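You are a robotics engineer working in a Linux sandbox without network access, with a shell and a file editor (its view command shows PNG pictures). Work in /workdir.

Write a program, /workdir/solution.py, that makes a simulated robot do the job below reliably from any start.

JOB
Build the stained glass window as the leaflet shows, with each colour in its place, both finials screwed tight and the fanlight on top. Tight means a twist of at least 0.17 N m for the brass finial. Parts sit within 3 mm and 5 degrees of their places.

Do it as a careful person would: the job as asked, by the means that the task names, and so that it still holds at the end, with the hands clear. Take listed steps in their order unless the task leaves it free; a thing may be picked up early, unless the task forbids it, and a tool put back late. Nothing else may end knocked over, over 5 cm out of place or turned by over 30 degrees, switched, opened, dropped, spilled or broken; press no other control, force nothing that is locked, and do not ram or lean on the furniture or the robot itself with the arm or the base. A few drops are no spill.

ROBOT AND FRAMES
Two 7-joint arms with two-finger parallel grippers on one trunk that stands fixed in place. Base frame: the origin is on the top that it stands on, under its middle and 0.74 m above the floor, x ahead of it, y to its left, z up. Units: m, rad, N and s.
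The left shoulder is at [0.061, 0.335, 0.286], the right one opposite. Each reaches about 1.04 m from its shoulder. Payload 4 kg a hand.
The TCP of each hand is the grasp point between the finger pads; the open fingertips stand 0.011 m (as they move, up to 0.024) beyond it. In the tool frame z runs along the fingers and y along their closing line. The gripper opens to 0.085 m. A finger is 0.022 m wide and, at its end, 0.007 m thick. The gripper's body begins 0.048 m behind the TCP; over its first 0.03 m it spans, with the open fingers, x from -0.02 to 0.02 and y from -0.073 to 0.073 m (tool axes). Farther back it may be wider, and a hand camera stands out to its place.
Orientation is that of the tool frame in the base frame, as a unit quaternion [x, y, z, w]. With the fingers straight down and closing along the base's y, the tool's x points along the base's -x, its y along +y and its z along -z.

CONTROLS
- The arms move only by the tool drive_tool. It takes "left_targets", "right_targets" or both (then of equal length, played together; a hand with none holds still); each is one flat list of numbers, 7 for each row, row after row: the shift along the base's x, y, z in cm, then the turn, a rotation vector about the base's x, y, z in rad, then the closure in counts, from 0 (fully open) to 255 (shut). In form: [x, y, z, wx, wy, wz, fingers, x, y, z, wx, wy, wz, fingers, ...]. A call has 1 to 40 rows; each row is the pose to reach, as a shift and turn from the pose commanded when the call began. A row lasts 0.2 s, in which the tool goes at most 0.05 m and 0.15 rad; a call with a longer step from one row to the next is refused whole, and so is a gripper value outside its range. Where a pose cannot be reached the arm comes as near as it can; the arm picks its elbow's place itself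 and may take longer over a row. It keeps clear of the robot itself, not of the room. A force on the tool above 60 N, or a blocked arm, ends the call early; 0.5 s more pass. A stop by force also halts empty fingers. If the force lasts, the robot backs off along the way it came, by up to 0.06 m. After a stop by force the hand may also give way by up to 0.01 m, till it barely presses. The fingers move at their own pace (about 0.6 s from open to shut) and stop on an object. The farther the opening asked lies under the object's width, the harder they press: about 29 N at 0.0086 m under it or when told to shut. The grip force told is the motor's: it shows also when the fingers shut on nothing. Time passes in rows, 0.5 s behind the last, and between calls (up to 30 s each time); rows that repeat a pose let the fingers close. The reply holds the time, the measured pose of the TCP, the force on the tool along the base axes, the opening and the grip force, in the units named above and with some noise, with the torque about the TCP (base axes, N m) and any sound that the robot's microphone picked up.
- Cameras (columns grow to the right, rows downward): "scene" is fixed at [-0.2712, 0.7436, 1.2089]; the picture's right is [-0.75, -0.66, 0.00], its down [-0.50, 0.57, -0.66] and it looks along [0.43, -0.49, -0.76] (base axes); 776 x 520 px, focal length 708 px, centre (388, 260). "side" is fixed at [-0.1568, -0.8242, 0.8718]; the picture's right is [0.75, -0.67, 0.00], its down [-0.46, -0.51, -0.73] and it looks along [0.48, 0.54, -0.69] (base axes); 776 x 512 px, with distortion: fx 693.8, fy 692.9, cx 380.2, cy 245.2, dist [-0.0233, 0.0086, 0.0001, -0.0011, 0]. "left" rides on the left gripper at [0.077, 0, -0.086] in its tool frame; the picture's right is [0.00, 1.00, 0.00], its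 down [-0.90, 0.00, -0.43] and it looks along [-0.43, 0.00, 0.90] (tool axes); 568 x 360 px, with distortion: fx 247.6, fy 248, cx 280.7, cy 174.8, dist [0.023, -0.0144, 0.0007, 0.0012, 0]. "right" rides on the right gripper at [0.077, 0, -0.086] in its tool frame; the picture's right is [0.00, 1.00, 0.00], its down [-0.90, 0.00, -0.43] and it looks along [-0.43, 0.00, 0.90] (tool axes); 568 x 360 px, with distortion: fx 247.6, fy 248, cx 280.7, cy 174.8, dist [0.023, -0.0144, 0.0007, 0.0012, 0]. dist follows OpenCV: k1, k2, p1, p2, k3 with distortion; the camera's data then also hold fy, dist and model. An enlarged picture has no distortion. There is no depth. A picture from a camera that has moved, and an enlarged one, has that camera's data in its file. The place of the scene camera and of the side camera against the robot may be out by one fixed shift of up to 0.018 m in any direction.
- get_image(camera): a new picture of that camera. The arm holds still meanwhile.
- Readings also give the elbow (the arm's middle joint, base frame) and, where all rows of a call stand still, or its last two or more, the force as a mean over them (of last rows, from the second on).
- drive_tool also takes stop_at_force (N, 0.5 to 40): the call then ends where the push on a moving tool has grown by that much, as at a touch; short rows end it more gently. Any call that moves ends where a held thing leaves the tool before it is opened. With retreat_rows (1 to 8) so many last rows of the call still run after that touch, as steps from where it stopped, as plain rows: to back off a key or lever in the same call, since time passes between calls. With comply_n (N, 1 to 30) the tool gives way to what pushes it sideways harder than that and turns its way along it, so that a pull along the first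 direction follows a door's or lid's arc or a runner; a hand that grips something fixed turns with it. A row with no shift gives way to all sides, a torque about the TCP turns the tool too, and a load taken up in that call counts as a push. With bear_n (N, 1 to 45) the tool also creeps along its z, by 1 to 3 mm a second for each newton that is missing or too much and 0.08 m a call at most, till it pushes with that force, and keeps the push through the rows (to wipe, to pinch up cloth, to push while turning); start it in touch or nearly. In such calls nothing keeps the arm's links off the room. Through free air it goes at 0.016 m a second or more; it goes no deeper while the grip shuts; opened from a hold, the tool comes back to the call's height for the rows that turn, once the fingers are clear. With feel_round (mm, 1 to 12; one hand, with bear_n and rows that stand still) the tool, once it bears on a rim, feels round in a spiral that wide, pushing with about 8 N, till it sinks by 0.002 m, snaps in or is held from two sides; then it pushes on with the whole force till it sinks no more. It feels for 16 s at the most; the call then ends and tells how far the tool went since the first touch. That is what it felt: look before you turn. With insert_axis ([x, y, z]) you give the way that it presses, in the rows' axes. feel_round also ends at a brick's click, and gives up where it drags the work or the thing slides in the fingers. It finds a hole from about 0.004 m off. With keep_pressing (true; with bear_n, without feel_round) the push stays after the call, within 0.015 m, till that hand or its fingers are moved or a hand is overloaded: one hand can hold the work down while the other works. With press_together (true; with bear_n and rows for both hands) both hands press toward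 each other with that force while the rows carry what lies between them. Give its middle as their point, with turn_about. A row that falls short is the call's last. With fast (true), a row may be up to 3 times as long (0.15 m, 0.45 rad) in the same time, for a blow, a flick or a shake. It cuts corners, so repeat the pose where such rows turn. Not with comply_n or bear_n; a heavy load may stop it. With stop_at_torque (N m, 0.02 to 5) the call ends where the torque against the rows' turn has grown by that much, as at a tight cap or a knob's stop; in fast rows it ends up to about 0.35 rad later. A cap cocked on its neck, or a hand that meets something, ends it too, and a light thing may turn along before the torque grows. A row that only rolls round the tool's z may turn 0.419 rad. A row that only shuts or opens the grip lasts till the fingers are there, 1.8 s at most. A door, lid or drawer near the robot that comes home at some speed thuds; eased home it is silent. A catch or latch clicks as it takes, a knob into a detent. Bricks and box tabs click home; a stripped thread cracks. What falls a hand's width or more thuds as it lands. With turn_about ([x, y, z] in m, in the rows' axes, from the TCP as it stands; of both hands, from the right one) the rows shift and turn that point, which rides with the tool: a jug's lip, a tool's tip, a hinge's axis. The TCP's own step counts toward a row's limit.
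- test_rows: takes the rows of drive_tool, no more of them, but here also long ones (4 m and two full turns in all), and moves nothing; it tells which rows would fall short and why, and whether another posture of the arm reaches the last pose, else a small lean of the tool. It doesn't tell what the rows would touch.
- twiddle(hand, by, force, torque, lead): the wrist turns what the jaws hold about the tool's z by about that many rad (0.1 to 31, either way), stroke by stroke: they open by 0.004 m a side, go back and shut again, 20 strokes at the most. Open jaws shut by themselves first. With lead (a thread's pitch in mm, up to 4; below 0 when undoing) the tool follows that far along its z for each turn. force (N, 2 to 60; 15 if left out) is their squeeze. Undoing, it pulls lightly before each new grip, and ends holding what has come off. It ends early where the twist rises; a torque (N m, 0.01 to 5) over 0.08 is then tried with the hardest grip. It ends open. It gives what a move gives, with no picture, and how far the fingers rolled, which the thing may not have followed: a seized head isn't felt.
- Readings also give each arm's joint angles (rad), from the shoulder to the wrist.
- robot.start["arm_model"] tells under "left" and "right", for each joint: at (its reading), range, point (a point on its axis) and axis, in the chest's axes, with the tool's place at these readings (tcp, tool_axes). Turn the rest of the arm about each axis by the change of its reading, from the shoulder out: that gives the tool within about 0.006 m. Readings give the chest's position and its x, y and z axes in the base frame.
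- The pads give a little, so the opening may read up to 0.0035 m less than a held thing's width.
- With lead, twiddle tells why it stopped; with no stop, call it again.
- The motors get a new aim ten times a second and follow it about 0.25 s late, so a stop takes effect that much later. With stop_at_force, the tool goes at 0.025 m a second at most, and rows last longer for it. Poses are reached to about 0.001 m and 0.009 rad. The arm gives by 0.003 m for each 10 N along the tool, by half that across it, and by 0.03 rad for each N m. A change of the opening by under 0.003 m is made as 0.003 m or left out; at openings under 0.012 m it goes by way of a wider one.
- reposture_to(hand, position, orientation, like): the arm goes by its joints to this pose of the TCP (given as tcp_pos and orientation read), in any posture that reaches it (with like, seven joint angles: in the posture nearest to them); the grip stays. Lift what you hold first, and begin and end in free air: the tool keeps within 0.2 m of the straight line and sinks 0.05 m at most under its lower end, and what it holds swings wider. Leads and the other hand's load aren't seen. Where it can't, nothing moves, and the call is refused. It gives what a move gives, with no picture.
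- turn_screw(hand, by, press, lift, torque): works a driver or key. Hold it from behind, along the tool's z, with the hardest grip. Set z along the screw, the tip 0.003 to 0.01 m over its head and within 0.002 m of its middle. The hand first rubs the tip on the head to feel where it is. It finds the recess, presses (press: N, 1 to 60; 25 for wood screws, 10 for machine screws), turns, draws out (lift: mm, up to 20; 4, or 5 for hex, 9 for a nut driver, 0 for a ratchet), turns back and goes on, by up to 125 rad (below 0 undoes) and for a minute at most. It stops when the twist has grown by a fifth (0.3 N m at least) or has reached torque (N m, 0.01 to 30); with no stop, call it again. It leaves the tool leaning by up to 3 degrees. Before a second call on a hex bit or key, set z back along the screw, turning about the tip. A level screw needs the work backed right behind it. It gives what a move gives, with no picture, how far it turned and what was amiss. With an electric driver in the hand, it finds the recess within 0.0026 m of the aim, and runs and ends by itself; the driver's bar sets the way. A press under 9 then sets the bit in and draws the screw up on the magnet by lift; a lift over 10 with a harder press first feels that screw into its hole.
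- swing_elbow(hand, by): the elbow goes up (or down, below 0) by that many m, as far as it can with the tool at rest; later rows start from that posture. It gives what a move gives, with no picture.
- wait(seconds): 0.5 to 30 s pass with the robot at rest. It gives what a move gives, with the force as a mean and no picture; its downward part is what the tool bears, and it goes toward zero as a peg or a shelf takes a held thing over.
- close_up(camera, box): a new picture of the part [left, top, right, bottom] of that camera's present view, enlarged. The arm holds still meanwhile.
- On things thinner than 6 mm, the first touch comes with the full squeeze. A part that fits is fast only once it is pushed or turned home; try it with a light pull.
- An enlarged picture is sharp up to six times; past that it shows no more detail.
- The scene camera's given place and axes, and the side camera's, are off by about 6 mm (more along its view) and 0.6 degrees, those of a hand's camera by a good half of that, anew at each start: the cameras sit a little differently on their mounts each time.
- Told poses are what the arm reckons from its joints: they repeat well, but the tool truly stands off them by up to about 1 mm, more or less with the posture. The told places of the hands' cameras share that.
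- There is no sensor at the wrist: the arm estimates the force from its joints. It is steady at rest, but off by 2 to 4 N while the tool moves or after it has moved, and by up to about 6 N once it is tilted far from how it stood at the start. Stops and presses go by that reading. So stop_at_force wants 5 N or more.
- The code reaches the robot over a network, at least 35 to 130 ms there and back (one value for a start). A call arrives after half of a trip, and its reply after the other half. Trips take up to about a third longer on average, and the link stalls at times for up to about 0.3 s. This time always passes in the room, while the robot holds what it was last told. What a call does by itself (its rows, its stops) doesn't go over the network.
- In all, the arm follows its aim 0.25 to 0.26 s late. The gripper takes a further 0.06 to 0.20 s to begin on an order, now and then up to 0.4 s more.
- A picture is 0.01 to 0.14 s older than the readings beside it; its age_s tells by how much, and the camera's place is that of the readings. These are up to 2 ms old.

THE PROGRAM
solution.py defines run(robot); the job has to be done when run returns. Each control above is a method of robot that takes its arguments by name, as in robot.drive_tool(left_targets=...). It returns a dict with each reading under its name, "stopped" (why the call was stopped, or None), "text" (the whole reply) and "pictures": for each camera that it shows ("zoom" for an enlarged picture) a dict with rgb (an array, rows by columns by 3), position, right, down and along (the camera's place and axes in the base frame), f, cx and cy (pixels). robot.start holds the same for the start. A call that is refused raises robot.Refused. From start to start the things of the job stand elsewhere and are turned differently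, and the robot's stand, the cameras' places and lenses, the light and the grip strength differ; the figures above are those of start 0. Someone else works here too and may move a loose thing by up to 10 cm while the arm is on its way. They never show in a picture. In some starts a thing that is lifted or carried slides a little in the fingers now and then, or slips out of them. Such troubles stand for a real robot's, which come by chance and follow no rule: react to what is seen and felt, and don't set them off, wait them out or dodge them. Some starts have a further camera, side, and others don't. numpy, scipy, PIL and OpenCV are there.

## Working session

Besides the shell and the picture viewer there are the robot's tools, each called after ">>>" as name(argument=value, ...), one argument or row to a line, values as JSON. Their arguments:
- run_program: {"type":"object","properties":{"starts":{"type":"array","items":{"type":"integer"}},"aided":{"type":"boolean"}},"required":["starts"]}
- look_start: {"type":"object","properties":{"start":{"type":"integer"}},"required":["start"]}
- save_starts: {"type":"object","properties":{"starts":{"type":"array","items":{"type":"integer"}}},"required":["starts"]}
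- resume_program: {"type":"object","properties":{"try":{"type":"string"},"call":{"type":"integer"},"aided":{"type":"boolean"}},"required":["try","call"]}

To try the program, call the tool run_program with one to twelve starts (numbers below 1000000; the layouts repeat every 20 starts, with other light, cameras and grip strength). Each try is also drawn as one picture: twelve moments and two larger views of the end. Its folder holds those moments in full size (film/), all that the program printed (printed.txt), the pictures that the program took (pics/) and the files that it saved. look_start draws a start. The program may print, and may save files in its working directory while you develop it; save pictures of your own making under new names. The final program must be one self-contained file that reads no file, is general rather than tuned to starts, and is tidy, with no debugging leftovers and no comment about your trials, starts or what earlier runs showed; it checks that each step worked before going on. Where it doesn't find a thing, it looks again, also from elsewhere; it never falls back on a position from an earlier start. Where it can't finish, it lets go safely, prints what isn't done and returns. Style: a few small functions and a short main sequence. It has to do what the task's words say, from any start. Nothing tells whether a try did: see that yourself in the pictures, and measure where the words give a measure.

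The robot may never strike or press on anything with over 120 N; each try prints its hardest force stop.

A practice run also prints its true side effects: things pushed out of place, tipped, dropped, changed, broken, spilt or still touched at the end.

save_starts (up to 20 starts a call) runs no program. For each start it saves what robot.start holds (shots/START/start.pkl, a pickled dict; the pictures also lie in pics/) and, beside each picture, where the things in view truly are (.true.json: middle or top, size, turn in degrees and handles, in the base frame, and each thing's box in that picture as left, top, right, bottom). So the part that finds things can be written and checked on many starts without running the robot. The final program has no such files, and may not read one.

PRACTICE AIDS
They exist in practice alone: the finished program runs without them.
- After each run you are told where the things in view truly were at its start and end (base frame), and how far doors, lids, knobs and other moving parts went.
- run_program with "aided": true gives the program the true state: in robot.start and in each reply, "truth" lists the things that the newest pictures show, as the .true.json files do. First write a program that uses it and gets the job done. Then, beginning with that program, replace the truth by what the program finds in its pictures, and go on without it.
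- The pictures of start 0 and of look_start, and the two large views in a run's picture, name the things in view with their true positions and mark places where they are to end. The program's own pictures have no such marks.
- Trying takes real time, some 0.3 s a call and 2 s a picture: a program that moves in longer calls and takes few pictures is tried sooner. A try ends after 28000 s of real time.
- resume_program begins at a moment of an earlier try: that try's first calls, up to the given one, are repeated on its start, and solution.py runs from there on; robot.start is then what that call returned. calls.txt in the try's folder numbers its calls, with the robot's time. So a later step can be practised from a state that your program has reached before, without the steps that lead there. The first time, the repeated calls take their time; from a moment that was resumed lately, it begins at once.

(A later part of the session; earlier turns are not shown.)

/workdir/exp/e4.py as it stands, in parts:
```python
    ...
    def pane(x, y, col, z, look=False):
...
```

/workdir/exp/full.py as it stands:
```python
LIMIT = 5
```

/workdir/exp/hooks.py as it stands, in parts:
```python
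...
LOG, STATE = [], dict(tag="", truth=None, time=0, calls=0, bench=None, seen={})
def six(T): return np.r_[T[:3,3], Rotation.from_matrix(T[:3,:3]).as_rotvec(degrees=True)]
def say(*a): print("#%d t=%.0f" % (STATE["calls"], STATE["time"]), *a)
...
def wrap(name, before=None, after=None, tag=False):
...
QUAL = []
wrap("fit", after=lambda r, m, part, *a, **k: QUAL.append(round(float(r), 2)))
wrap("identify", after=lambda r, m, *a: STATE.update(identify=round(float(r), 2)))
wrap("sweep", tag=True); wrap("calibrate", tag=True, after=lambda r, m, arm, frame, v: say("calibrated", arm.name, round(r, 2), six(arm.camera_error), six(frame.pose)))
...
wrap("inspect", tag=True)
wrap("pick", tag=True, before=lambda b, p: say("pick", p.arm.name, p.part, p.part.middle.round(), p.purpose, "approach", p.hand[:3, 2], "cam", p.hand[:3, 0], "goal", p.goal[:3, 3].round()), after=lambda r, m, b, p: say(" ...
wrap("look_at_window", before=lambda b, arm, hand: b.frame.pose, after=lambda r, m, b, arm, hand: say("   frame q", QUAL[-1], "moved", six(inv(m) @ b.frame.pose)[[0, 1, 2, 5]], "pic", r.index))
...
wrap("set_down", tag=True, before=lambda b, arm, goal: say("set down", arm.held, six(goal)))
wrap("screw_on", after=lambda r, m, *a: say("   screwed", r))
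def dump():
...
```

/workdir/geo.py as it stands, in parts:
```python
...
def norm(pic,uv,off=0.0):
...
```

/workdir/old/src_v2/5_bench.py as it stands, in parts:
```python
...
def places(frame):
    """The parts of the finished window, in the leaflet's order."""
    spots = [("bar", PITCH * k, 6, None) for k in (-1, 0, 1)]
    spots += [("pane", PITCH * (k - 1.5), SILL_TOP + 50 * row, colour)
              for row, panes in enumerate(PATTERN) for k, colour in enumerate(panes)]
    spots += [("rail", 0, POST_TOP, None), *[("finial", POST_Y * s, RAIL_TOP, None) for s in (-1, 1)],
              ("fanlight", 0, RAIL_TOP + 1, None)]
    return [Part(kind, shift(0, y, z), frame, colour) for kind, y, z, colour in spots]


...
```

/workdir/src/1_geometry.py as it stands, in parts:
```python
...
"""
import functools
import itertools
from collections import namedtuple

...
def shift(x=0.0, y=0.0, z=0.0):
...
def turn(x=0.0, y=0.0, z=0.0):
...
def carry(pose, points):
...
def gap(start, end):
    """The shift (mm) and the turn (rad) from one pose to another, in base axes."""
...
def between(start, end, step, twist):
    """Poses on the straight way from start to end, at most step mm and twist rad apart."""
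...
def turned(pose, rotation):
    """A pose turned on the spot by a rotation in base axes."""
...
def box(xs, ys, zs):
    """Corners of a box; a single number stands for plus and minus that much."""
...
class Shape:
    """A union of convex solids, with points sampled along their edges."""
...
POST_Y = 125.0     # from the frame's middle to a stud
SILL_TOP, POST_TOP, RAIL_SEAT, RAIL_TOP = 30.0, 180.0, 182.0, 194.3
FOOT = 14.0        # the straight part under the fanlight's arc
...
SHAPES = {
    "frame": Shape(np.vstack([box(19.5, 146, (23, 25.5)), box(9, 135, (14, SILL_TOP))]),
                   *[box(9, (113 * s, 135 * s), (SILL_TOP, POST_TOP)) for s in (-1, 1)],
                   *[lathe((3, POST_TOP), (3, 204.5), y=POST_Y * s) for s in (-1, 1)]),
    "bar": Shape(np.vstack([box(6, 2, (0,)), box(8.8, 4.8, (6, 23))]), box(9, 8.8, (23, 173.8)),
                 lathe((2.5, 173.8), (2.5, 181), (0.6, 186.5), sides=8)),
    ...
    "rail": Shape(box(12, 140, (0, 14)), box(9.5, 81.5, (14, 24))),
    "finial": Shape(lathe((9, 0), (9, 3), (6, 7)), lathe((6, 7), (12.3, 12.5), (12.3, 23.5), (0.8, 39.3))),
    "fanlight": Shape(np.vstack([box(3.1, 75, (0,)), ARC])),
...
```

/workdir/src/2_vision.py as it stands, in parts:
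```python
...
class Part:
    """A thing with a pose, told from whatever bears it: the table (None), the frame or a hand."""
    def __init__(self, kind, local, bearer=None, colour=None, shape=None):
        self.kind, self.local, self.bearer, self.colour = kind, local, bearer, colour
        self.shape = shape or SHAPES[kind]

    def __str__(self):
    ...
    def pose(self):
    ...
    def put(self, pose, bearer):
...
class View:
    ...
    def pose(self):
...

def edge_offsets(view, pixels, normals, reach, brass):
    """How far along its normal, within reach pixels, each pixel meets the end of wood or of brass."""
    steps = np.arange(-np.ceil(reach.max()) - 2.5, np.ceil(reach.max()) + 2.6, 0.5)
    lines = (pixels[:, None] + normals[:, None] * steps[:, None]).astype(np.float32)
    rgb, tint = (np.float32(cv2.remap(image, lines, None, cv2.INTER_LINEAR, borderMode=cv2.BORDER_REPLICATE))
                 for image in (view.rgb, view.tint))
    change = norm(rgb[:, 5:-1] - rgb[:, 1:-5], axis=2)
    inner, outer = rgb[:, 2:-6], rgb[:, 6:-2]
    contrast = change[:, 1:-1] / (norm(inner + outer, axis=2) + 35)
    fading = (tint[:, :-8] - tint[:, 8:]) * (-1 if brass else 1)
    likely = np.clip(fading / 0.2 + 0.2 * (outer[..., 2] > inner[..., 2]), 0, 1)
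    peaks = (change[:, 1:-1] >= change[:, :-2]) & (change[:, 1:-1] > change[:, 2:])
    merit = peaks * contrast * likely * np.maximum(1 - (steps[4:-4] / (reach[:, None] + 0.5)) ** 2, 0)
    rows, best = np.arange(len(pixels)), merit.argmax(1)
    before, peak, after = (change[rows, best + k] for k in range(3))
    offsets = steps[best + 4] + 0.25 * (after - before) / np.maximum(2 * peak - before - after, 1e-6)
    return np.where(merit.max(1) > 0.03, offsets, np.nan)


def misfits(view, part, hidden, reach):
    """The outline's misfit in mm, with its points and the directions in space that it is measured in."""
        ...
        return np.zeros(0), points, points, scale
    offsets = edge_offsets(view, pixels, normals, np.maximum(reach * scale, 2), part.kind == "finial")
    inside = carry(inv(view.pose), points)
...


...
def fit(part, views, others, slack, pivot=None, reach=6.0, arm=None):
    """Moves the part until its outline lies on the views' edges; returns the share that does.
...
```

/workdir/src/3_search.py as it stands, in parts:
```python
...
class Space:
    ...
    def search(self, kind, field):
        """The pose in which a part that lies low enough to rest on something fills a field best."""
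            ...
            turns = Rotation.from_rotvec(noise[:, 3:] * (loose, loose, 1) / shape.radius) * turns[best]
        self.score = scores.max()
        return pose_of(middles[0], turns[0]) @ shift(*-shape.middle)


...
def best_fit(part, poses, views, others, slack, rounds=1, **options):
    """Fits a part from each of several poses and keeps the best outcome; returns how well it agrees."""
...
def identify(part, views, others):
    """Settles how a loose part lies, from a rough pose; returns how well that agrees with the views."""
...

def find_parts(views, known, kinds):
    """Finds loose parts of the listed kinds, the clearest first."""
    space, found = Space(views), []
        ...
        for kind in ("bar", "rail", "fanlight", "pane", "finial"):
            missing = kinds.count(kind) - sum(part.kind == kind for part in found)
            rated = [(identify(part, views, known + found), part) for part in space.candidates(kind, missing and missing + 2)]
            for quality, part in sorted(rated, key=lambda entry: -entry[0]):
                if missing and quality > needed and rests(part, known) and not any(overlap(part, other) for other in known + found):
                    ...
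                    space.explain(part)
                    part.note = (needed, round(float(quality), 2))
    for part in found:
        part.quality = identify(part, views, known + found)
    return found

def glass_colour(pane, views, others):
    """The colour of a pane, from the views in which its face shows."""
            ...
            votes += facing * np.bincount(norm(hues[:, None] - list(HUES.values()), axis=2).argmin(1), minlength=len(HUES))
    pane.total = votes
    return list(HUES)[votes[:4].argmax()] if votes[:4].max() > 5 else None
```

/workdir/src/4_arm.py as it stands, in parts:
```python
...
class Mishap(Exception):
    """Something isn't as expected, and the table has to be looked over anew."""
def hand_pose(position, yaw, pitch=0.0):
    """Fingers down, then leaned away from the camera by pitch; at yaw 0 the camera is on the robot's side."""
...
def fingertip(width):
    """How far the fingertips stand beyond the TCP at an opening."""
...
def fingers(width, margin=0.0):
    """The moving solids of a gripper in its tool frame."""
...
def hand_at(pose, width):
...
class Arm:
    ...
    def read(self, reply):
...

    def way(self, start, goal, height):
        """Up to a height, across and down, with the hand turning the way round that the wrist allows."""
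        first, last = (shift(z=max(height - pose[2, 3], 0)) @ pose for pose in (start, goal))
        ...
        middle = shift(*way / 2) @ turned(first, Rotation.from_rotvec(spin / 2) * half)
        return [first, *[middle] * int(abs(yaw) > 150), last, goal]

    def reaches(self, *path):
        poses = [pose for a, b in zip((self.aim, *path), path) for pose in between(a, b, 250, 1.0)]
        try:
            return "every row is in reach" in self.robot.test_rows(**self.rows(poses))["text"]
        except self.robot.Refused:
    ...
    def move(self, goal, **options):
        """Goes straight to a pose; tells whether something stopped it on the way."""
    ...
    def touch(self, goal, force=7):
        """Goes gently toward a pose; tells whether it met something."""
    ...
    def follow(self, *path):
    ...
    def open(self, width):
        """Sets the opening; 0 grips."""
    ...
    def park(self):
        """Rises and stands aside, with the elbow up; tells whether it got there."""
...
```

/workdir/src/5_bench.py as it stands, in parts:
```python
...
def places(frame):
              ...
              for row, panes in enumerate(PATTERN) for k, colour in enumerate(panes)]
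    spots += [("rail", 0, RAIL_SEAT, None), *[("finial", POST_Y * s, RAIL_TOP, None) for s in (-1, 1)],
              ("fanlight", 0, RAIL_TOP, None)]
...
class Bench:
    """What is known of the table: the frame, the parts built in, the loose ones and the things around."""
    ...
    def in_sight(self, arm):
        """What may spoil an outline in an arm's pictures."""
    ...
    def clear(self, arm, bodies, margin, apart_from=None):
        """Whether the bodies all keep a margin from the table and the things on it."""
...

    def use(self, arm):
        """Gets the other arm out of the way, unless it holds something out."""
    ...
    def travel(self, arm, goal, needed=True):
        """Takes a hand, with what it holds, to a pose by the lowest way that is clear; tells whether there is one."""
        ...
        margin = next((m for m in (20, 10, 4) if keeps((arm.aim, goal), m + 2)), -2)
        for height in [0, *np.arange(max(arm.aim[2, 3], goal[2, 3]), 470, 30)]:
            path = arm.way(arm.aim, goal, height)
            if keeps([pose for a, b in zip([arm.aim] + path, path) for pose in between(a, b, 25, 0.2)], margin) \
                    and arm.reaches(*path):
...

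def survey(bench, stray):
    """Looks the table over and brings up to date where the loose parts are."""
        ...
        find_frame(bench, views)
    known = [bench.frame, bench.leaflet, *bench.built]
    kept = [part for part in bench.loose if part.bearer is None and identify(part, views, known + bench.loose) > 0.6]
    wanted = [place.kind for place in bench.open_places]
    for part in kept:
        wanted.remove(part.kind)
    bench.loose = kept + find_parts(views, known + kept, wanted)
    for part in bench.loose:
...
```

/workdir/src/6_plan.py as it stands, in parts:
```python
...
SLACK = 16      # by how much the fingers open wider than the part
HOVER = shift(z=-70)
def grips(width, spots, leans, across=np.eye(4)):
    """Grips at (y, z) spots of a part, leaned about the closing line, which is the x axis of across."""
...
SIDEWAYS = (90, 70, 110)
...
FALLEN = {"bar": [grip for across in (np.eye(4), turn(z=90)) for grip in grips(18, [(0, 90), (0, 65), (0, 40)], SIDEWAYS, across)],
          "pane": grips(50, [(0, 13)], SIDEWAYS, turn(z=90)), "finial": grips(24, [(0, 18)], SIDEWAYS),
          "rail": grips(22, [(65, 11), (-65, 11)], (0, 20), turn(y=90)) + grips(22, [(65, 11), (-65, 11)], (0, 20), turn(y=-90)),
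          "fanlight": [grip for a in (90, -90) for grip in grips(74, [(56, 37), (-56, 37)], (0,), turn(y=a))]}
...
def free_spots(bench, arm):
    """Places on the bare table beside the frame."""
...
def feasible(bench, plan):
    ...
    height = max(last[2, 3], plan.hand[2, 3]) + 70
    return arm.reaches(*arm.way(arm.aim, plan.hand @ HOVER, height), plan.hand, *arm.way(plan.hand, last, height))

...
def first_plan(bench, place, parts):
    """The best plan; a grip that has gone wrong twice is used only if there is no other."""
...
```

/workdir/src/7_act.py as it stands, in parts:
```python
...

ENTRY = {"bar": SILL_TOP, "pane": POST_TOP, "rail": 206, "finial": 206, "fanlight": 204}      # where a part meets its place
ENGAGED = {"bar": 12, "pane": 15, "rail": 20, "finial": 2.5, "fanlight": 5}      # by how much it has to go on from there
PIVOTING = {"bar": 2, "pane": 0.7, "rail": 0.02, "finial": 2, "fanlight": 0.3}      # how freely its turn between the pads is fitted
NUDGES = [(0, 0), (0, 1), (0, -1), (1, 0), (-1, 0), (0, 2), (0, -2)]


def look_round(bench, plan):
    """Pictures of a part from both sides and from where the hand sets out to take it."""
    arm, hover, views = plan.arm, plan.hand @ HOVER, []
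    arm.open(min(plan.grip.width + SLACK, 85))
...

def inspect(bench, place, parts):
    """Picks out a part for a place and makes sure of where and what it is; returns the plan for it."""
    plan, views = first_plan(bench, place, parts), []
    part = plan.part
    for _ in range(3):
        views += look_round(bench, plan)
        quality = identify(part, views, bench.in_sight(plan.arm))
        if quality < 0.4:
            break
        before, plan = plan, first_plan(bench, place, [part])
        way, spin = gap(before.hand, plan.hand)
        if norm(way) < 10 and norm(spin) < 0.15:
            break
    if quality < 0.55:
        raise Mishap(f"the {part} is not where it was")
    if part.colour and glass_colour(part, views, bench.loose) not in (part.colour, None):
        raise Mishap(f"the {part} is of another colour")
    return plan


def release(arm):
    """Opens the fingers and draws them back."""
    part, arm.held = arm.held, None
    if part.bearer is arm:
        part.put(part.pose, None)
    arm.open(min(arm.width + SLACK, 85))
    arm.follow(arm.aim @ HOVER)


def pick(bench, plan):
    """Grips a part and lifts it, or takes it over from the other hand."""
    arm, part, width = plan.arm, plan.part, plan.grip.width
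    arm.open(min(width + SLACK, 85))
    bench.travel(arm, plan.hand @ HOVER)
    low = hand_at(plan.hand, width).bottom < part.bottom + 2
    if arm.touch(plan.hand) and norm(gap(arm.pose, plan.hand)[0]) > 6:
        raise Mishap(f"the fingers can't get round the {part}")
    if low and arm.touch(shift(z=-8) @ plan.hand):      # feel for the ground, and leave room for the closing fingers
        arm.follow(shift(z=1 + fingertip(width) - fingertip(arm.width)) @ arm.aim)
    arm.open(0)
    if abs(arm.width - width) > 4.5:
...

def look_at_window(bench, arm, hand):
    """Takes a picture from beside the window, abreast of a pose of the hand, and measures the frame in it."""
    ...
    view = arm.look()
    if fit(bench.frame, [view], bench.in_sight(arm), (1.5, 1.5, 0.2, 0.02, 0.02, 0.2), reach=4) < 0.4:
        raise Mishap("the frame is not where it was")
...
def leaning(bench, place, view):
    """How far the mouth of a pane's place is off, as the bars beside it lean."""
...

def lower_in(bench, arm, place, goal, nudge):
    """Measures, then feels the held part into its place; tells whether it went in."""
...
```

```bash
cd /workdir && cat > tmp/ed.py <<'EOF'
def sub(f, a, b):
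    f='/workdir/'+f; s=open(f).read(); assert s.count(a)==1, (f,a,s.count(a)); open(f,'w').write(s.replace(a,b))
EOF
PYTHONPATH=tmp python3 - <<'EOF'
from ed import sub
sub('src/1_geometry.py','SILL_TOP, POST_TOP, RAIL_SEAT, RAIL_TOP = 30.0, 180.0, 182.0, 194.3','SILL_TOP, POST_TOP, RAIL_TOP = 30.0, 180.0, 194.0')
sub('src/1_geometry.py','''    "finial": Shape(''','''    "slot": Shape(box(3.6, 76, (23.5, 24))),
    "finial": Shape(''')
sub('src/1_geometry.py','import functools\nimport itertools\nfrom collections import namedtuple','import contextlib\nimport functools\nimport itertools\nfrom collections import Counter, namedtuple')
sub('src/5_bench.py','("rail", 0, RAIL_SEAT, None)','("rail", 0, POST_TOP, None)')
sub('src/2_vision.py','''def edge_offsets(view, pixels, normals, reach, brass):
    """How far along its normal, within reach pixels, each pixel meets the end of wood or of brass."""''','''def edge_offsets(view, pixels, normals, reach, kind):
    """How far along its normal, within reach pixels, each pixel meets the end of wood, of brass or of a dark slot."""''')
sub('src/2_vision.py','* (-1 if brass else 1)','* {"finial": -1, "slot": 0}.get(kind, 1)')
sub('src/2_vision.py','np.maximum(reach * scale, 2), part.kind == "finial")','np.maximum(reach * scale, 2), part.kind)')
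sub('src/2_vision.py','''        self.shape = shape or SHAPES[kind]
''','''        self.shape, self.home = shape or SHAPES[kind], None
''')
sub('src/4_arm.py','''    def way(self, start, goal, height):
        """Up to a height, across and down, with the hand turning the way round that the wrist allows."""''','''    def way(self, start, goal, height, upright=False):
        """Up to a height, across and down, with the hand turning the way round that the wrist allows."""''')
sub('src/4_arm.py','''        return [first, *[middle] * int(abs(yaw) > 150), last, goal]

    def reaches(self, *path):
        poses = [pose for a, b in zip((self.aim, *path), path) for pose in between(a, b, 250, 1.0)]
        try:
''','''        if upright:
            middle = turned(middle, Rotation.align_vectors([(0, 0, -1)], [middle[:3, 2]])[0])
        return [first, *[middle] * int(upright or abs(yaw) > 150), last, goal]

    def reaches(self, *path):
        for stride in (1, 1.5, 2.2, 3.3, 5, 8):
            poses = [pose for a, b in zip((self.aim, *path), path) for pose in between(a, b, 40 * stride, 0.13 * stride)]
            if len(poses) <= 40:
                break
        try:
''')
sub('src/5_bench.py','''        for height in [0, *np.arange(max(arm.aim[2, 3], goal[2, 3]), 470, 30)]:
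            path = arm.way(arm.aim, goal, height)
''','''        heights = [0, *np.arange(max(arm.aim[2, 3], goal[2, 3]), 470, 30)]
        for upright, height in itertools.product((False, True) if min(-arm.aim[2, 2], -goal[2, 2]) < 0.95 else (False,), heights):
            path = arm.way(arm.aim, goal, height, upright)
''')
sub('src/5_bench.py','''    def use(self, arm):''','''    def accept(self, place):
        """Notes that a place is filled."""
        self.loose = [part for part in self.loose if part is not self.tried[-1].part]
        self.open_places.remove(place)
        self.built.append(place)
        self.tried.clear()

    def use(self, arm):''')
sub('src/5_bench.py','''def survey(bench, stray):''','''def sits(bench, place, views):
    """Whether the views show a part sitting in a place."""
    seen, others = Part(place.kind, place.local, bench.frame), [bench.frame, *bench.built]
    return fit(seen, views, others, (0.5, 0.5, 3, 1, 1, 0.3), reach=4) > 0.45 and norm(seen.middle - place.middle) < 3


def survey(bench, stray):''')
sub('src/5_bench.py','''    known = [bench.frame, bench.leaflet, *bench.built]
''','''    if bench.tried and bench.open_places[0].kind != "finial" and sits(bench, bench.open_places[0], views):
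        bench.accept(bench.open_places[0])
    known = [bench.frame, bench.leaflet, *bench.built]
''')
sub('src/5_bench.py','''    wanted = [place.kind for place in bench.open_places]
    for part in kept:
        wanted.remove(part.kind)
''','''    wanted = Counter(place.kind for place in bench.open_places) - Counter(part.kind for part in kept)
''')
sub('src/3_search.py','''def find_parts(views, known, kinds):
    """Finds loose parts of the listed kinds, the clearest first."""''','''def find_parts(views, known, wanted):
    """Finds so many loose parts of each kind as are wanted, the clearest first."""''')
sub('src/3_search.py','missing = kinds.count(kind) - sum','missing = wanted[kind] - sum')
sub('src/3_search.py','        self.score = scores.max()\n','')
sub('src/3_search.py','                    part.note = (needed, round(float(quality), 2))\n','')
sub('src/3_search.py','        part.quality = identify(part, views, known + found)\n','        identify(part, views, known + found)\n')
sub('src/3_search.py','    pane.total = votes\n','')
sub('src/6_plan.py','''"finial": grips(24, [(0, 18)], SIDEWAYS),
          "rail": grips(22, [(65, 11), (-65, 11)], (0, 20), turn(y=90)) + grips(22, [(65, 11), (-65, 11)], (0, 20), turn(y=-90)),''','''"finial": grips(24, [(0, 18)], SIDEWAYS + (125, 135)),
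          "rail": [grip for a in (90, -90) for grip in grips(24, [(65, 12), (-65, 12)], (0, 20), turn(y=a))],''')
sub('src/6_plan.py','*arm.way(plan.hand, last, height))','*arm.way(plan.hand, last, height), last @ shift(z=-40))')
sub('exp/hooks.py','wrap("identify", after=lambda r, m, *a: STATE.update(identify=round(float(r), 2)))','wrap("identify", after=lambda r, m, p, *a: setattr(p, "quality", float(r)))\nwrap("sits", after=lambda r, m, b, p, v: len(v) > 1 and say("sits in survey", p, r, QUAL[-1]))')
sub('exp/hooks.py','''wrap("screw_on", after''','''wrap("sound", before=lambda b, arm, *a: arm.held.local, after=lambda r, m, b, arm, *a: say("   sounded", six(inv(m) @ arm.held.local)[:3]))
wrap("screw_on", after''')
s=open('/workdir/src/7_act.py').read()
head=s[:s.index('ENTRY =')]
new='''ENTRY = {"bar": SILL_TOP, "pane": POST_TOP, "rail": 206, "finial": 206, "fanlight": 204}      # where a part meets its place
ENGAGED = {"bar": 12, "pane": 15, "rail": 21, "finial": 2.5, "fanlight": 5}      # by how much it has to go on from there
# How freely a part's pose between the pads is fitted, in mm and degrees. The camera can't tell how low the fanlight hangs.
PLAY = {"bar": (0.3, 0.4, 6, 0.15, 0.2, 0.3), "pane": (0.3, 0.7, 6, 0.7, 0.3, 0.3), "finial": (0.3, 0.7, 6, 2, 0.3, 0.3),
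        "rail": (0.02, 0.02, 6, 0.02, 0.02, 0.02), "slot": (0.1, 4, 0.02, 0.02, 0.02, 0.02), "fanlight": (0.3, 1, 0.02, 0.02, 0.1, 0.1)}
NUDGES = [(0, 0), (0, 1), (0, -1), (1, 0), (-1, 0), (0, 2), (0, -2)]


'''
body=s[s.index('def look_round'):s.index('def inspect')]
rest='''def inspect(bench, place, parts):
    """Picks out a part for a place and makes sure of where and what it is; returns the plan for it."""
    plan, views = first_plan(bench, place, parts), []
    part = plan.part
    try:
        for _ in range(3):
            views += look_round(bench, plan)
            quality = identify(part, views, bench.in_sight(plan.arm))
            if quality < 0.4:
                break
            before, plan = plan, first_plan(bench, place, [part])
            way, spin = gap(before.hand, plan.hand)
            if norm(way) < 10 and norm(spin) < 0.15:
                break
    finally:
        bench.tried.append(plan)
    if quality < 0.55:
        raise Mishap(f"the {part} is not where it was")
    if part.colour and glass_colour(part, views, bench.loose) not in (part.colour, None):
        raise Mishap(f"the {part} is of another colour")
    return plan


def release(arm):
    """Opens the fingers and draws them back."""
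    part, arm.held = arm.held, None
    if part.bearer is arm:
        part.put(part.pose, None)
    arm.open(min(arm.width + SLACK, 85))
    arm.move(arm.aim @ HOVER)


def pick(bench, plan, lift):
    """Grips a part and lifts it by so much, or takes it over from the other hand."""
    arm, part, width = plan.arm, plan.part, plan.grip.width
    arm.open(min(width + SLACK, 85))
    bench.travel(arm, plan.hand @ HOVER)
    low = hand_at(plan.hand, width).bottom < part.bottom + 2
    if arm.touch(plan.hand) and norm(gap(arm.pose, plan.hand)[0]) > 6:
        raise Mishap(f"the fingers can't get round the {part}")
    if low and arm.touch(shift(z=-8) @ plan.hand):      # feel for the ground, and leave room for the closing fingers
        arm.follow(shift(z=1 + fingertip(width) - fingertip(arm.width)) @ arm.aim)
    arm.open(0)
    if abs(arm.width - width) > 4.5:
        raise Mishap(f"the fingers missed the {part}")
    giver, off = part.bearer, carry(inv(plan.hand), arm.pose[:3, 3]) * (1, 0, 1)
    part.bearer, part.local, arm.held = arm, shift(*-off) @ plan.held, part
    part.home = None if giver else part.pose
    if giver:
        release(giver)
        giver.park()
    else:
        arm.follow(shift(z=lift) @ arm.aim)


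def see_held(bench, arm, view):
    """Measures how a part sits in the hand; it may have slid down in the fingers."""
    part = arm.held
    pads = carry(inv(part.local), (0, 0, fingertip(arm.width) - 12))
    poses = [shift(z=-slide) @ part.pose for slide in ((0,) if part.kind == "fanlight" else (0, 5, 10, 15))]
    quality = best_fit(part, poses, [view], bench.in_sight(arm), PLAY[part.kind], pivot=pads, reach=4)
    slot = Part("slot", part.local, arm)
    if part.kind == "rail" and fit(slot, [view], [], PLAY["slot"], reach=7) > 0.5:
        part.local = slot.local
    return quality


def set_down(bench, arm, goal):
    """Lowers the held part until it stands, and lets go."""
    bench.travel(arm, shift(z=40) @ goal @ inv(arm.held.local))
    arm.touch(shift(z=-4) @ goal @ inv(arm.held.local))
    release(arm)


'''
mid=s[s.index('def look_at_window'):s.index('def lower_in')].replace('(1.5, 1.5, 0.2, 0.02, 0.02, 0.2)','(1.5, 0.3, 0.2, 0.02, 0.02, 0.2)')
tail='''def sound(bench, arm, hand):
    """Touches the fanlight down on the rim of its slot, which tells how low it hangs."""
    arm.follow(hand(6, 0, ENTRY["fanlight"] + 28))
    if arm.touch(hand(6, 0, ENTRY["fanlight"] - 5)):
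        arm.held.put(shift(z=ENTRY["fanlight"] - 0.5 - arm.held.pose[2, 3]) @ arm.held.pose, arm)
    arm.follow(shift(z=10) @ arm.aim)


def lower_in(bench, arm, place, goal, nudge):
    """Measures, then feels the held part into its place; tells whether it went in."""
    def hand(x, y, z):
        return bench.frame.pose @ shift(x, place.local[1, 3] + y, z) @ inv(arm.held.local)

    entry, final = ENTRY[place.kind], (inv(bench.frame.pose) @ goal)[2, 3]
    view = look_at_window(bench, arm, hand(0, 0, entry + 30))
    if see_held(bench, arm, view) < 0.4:
        raise Mishap(f"the {place} sits askew in the fingers")
    x, y, _ = leaning(bench, place, view)
    if place.kind == "fanlight":
        sound(bench, arm, hand)
    else:
        arm.follow(hand(x, y, entry + 28))
    for dx, dy in np.array(NUDGES) * nudge:
        arm.follow(hand(x + dx, y + dy, entry + 8))
        if place.kind != "pane":
            arm.touch(hand(x + dx, y + dy, final - 12))
        elif not arm.touch(hand(x + dx, y + dy, max(final, entry - 30))):
            arm.touch(hand(0, 0, final))
        if (inv(bench.frame.pose) @ arm.held.pose)[2, 3] < entry - ENGAGED[place.kind]:
            return True
        arm.follow(shift(z=8) @ arm.aim)
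    arm.follow(hand(x, y, entry + 30))
    return False


def screw_on(arm):
    """Turns the held finial down its stud; tells whether it came tight."""
    for _ in range(7):
        reply = arm.read(arm.robot.twiddle(hand=arm.name, by=31, force=15, torque=0.25, lead=1.0))
        arm.aim, why = arm.pose, reply["stopped"] or ""
        if "torque asked for" in why or "nothing" in why:
            break
    return "torque asked for" in why


def is_filled(bench, arm, place):
    """Looks whether a part sits in a place."""
    hand = hand_pose(carry(bench.frame.pose, (0, place.local[1, 3], 320 if place.kind in ("finial", "fanlight") else 260)), 90)
    hand = min((hand, turned(hand, Rotation.from_euler("z", np.pi))), key=lambda pose: norm(gap(arm.aim, pose)[1]))
    return sits(bench, place, [look_at_window(bench, arm, hand)])


def install(bench, plan, place):
    """Takes a part to its place and makes sure that it sits there."""
    arm = plan.arm
    on_stud = place.kind == "finial" and norm(plan.part.middle - place.middle) < 12
    pick(bench, plan, 0 if on_stud else 40)
    if not on_stud and not any(lower_in(bench, arm, place, plan.goal, nudge) for nudge in (1.5, 2.2, 1.0)):
        raise Mishap(f"the {place} does not go in")
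    fast = place.kind != "finial" or screw_on(arm)
    release(arm)
    if not (fast and is_filled(bench, arm, place)):
        raise Mishap(f"the {place} does not sit in its place")
    bench.accept(place)


def advance(bench, place):
    """One pick and place toward filling a place."""
    parts = [part for part in bench.loose if str(part) == str(place)]
    parts = [part for part in parts if part.bearer or norm(part.middle - place.middle) < 12] or parts
    plan = inspect(bench, place, parts)
    if plan.purpose == "build":
        return install(bench, plan, place)
    pick(bench, plan, 40)
    if plan.purpose == "set down":
        set_down(bench, plan.arm, plan.goal)
    else:
        bench.travel(plan.arm, plan.goal @ inv(plan.held))


def put_away(bench, arm):
    """Sets the held part back where it was taken from, or else on a free spot."""
    part = arm.held
    goals = [shift(*spot - (*part.middle[:2], part.bottom)) @ part.pose for spot in free_spots(bench, arm)]
    for goal in goals if part.home is None else [part.home] + goals:
        with contextlib.suppress(Mishap):
            return set_down(bench, arm, goal)
        if arm.width < 2:
            return None
    raise Mishap(f"there is no room to put the {part} down")


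def let_go(bench):
    """Puts down whatever the hands hold, and takes them away."""
    for arm in sorted(bench.arms, key=lambda arm: bool(arm.held)):
        if arm.held and arm.width > 2:
            put_away(bench, arm)
        arm.held = None
        arm.open(max(arm.width, 22))
        arm.park()
        arm.open(85)


def build(robot):
    bench, mishaps, stale = Bench(robot), 0, True
    while bench.open_places and mishaps < 25 and len(bench.tried) < 15:
        try:
            if stale:
                let_go(bench)
                survey(bench, 40 * bool(mishaps) + mishaps)
                stale = False
            else:
                advance(bench, bench.open_places[0])
        except (Mishap, robot.Refused) as mishap:
            print(mishap)
            stale, mishaps = True, mishaps + 1
    with contextlib.suppress(Mishap, robot.Refused):
        let_go(bench)
    print("Not done: " + ", ".join(map(str, bench.open_places)) if bench.open_places else "The window is built.")
'''
open('/workdir/src/7_act.py','w').write(head+new+body+rest+mid+tail)
sub('exp/hooks.py','wrap("pick", tag=True, before=lambda b, p: say','wrap("pick", tag=True, before=lambda b, p, lift: say')
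sub('exp/hooks.py','after=lambda r, m, b, p: say("picked','after=lambda r, m, b, p, lift: say("picked')
EOF
./py tmp/t23.py 018_start4 46 47 70; ./py tmp/t23.py 018_start2 46; ./py tmp/t23.py 018_start5 46;  ./py tmp/t23.py 018_start8 46; ./py tmp/t23.py 018_start11 46 31 36 41;  ./py tmp/t23.py 015_start1 $(python3 -c "print(*range(46,100,5))") 2>&1 | tail -11
```

```text
46 rail 0.45614035087719296 [ 0.   -0.   11.81 -0.   -0.    0.  ]
47 rail 0.9242424242424242 [-0.04 -1.35 -0.32 -0.   -0.   -0.01]
70 rail 0.4868421052631579 [  0.    -0.   -13.19  -0.    -0.    -0.  ]
46 rail 0.946236559139785 [-0.09 -0.87  0.4  -0.    0.   -0.01]
46 rail 0.8769230769230769 [ 0.28 -2.22 -5.24  0.   -0.    0.02]
46 rail 0.8631578947368421 [-0.08 -1.1  -0.72  0.    0.   -0.01]
46 rail 0.9206349206349206 [ 0.08 -0.34 -1.62  0.   -0.   -0.  ]
31 bar 0.7168674698795181 [ -0.12   0.32 -16.52   0.03   0.1    0.  ]
36 bar 0.7697368421052632 [0.46 0.18 0.58 0.02 0.   0.04]
41 bar 0.7870967741935484 [ 0.57  0.11 -7.49 -0.01 -0.1   0.03]
Traceback (most recent call last):
  File "/workdir/tmp/t23.py", line 7, in <module>
    P=scene_of(v,'before'); k=[n for n,s in enumerate(e['before']) if s[3]==e['hand']][0]; p=P[k]; p.put(a.pose@e['before'][k][4],a); a.held=p
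                              ~~~~~~~~~~~~~~~~~~~~~~~~~~~~~~~~~~~~~~~~~~~~~~~~~~~~~~~~^^^
IndexError: list index out of range
```

```bash
cd /workdir && PYTHONPATH=tmp python3 - <<'EOF'
from ed import sub
sub('src/7_act.py','''    part = arm.held
    pads = carry(inv(part.local), (0, 0, fingertip(arm.width) - 12))
    poses = [shift(z=-slide) @ part.pose for slide in ((0,) if part.kind == "fanlight" else (0, 5, 10, 15))]
    quality = best_fit(part, poses, [view], bench.in_sight(arm), PLAY[part.kind], pivot=pads, reach=4)
    slot = Part("slot", part.local, arm)
    if part.kind == "rail" and fit(slot, [view], [], PLAY["slot"], reach=7) > 0.5:
        part.local = slot.local
    return quality
''','''    part, slot = arm.held, Part("slot", arm.held.local, arm)
    if part.kind == "rail" and fit(slot, [view], [], PLAY["slot"], reach=7) > 0.5:
        part.local = slot.local
    pads = carry(inv(part.local), (0, 0, fingertip(arm.width) - 12))
    poses = [shift(z=-slide) @ part.pose for slide in ((0,) if part.kind == "fanlight" else (0, 5, 10, 15))]
    return best_fit(part, poses, [view], bench.in_sight(arm), PLAY[part.kind], pivot=pads, reach=4)
''')
sub('src/7_act.py','"slot": (0.1, 4, 0.02, 0.02, 0.02, 0.02)','"slot": (2, 4, 1, 0.02, 0.02, 0.02)')
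sub('tmp/t23.py','''a.held=p
''','''a.held=p
    if p.kind=='rail' and run<'020': p.local=p.local@shift(z=-2.2)
''')
EOF
./py tmp/t23.py 018_start2 46; ./py tmp/t23.py 018_start5 46;  ./py tmp/t23.py 018_start8 46; ./py tmp/t23.py 018_start11 46; ./py tmp/t23.py 018_start4 46 70 94; grep "held q" runs/015_start1/printed.txt | awk '{print $5}' | tr '\n' ' '
```

```text
46 rail 0.9361702127659575 [-0.1  -4.26  2.08  0.    0.   -0.01]
46 rail 0.7166666666666667 [ 0.58 -1.73  1.09  0.   -0.    0.01]
46 rail 0.865979381443299 [-0.29 -1.35  1.25 -0.   -0.    0.01]
46 rail 0.9193548387096774 [ 0.17 -0.63  0.4   0.    0.   -0.01]
46 rail 0.9230769230769231 [ 1.65 -1.27  2.15  0.   -0.    0.01]
70 rail 0.9242424242424242 [ 1.6   7.82  3.12 -0.    0.   -0.01]
94 rail 0.9295774647887324 [-1.82  1.4   4.04 -0.    0.    0.02]
0.93 0.91 0.91 0.87 0.89 0.89 0.89 0.89 0.89 0.88 0.87 0.89 0.88 0.85 0.88 
```

View /workdir/tmp/a.png

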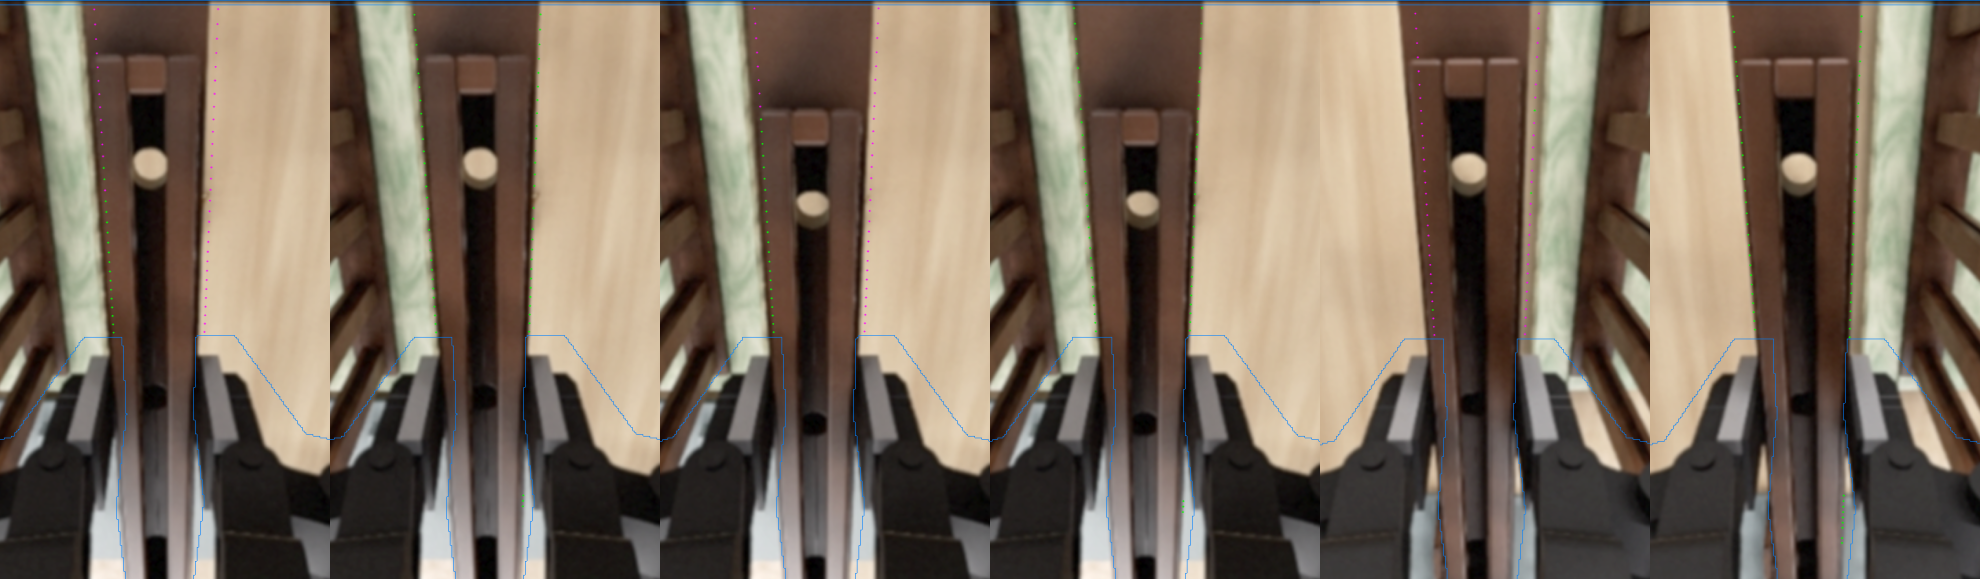

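```bash
cd /workdir && echo "LIMIT = 12" > exp/full.py && ./mk full && cat > sm <<'EOF'
#!/usr/bin/env python3
# sm RUN [context]: compact summary of runs
import sys,glob,re
n=int(sys.argv[2]) if len(sys.argv)>2 else 2
for d in sorted(glob.glob(f'/workdir/runs/{sys.argv[1]}*'),key=lambda d:(d.split('_')[0],int(d.split('start')[-1].split('_')[0]))):
    L=[l.rstrip() for l in open(d+'/printed.txt') if l.strip()]
    seq=[];out=[];last=0;keep=[]
    for l in L:
        m=re.match(r'#(\d+) t=(\d+) +(.*)',l)
        if not m:
            if l.startswith(('real','peak')): seq.append(l.replace('peak MB','MB')); continue
            if l.startswith('The window'): seq.append('BUILT'); continue
            out+=['      '+k[:175] for k in keep[-n:] if n]+['   !! '+l[:200]]; keep=[]; seq.append('!'); continue
        c,t,s=int(m[1]),m[2],m[3]
        if not re.match(r'frame q|unreachable|drive_tool stopped in row \d+ \(\w+ hand\): the force|twiddle  ',s): keep.append(re.sub(' +',' ',l))
        if s.startswith('held q'):
            last=c; v=[float(x) for x in re.search(r'\[(.*?)\]',s)[1].split()]
            if abs(v[2])>4: seq.append('s%.0f'%-v[2])
        if s.startswith('sounded'): last=c; seq.append('snd'+re.search(r'\[(.*?)\]',s)[1].split()[2])
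        if s.startswith('pick '): kind=re.search('bar|pane|rail|finial|fanlight',s)[0][:2]; seq+=[kind+':'+p for p in('set down','hand over') if p in s]
        if s.startswith('in '): k=(c-last-2)//3; seq.append(kind+(str(k) if k>0 else ''))
        if s.startswith('NOT IN'): seq.append(kind+'X')
    print(d.split('/')[-1],'t='+t,' '.join(seq)); 
    for o in out: print(o)
EOF
chmod +x sm; ./sm 018_start8
```

```text
018_start8 t=854 ba ba1 ba ra1 fi fi:set down ! fi fa BUILT real 1317 MB 264 cpu 85
      #300 t=535 drive_tool ['left hand out of reach, approached as far as the arm can: row 1 (row 1: joint 1, 6 at its end (1 is at the shoulder); short by 0.008 m and 0.0 rad)']
      #301 t=536 drive_tool ['left hand out of reach, approached as far as the arm can: row 1 (row 1: joint 1, 6 at its end (1 is at the shoulder); short by 0.018 m and 0.0 rad)']
   !! the left arm was held up on its way
```

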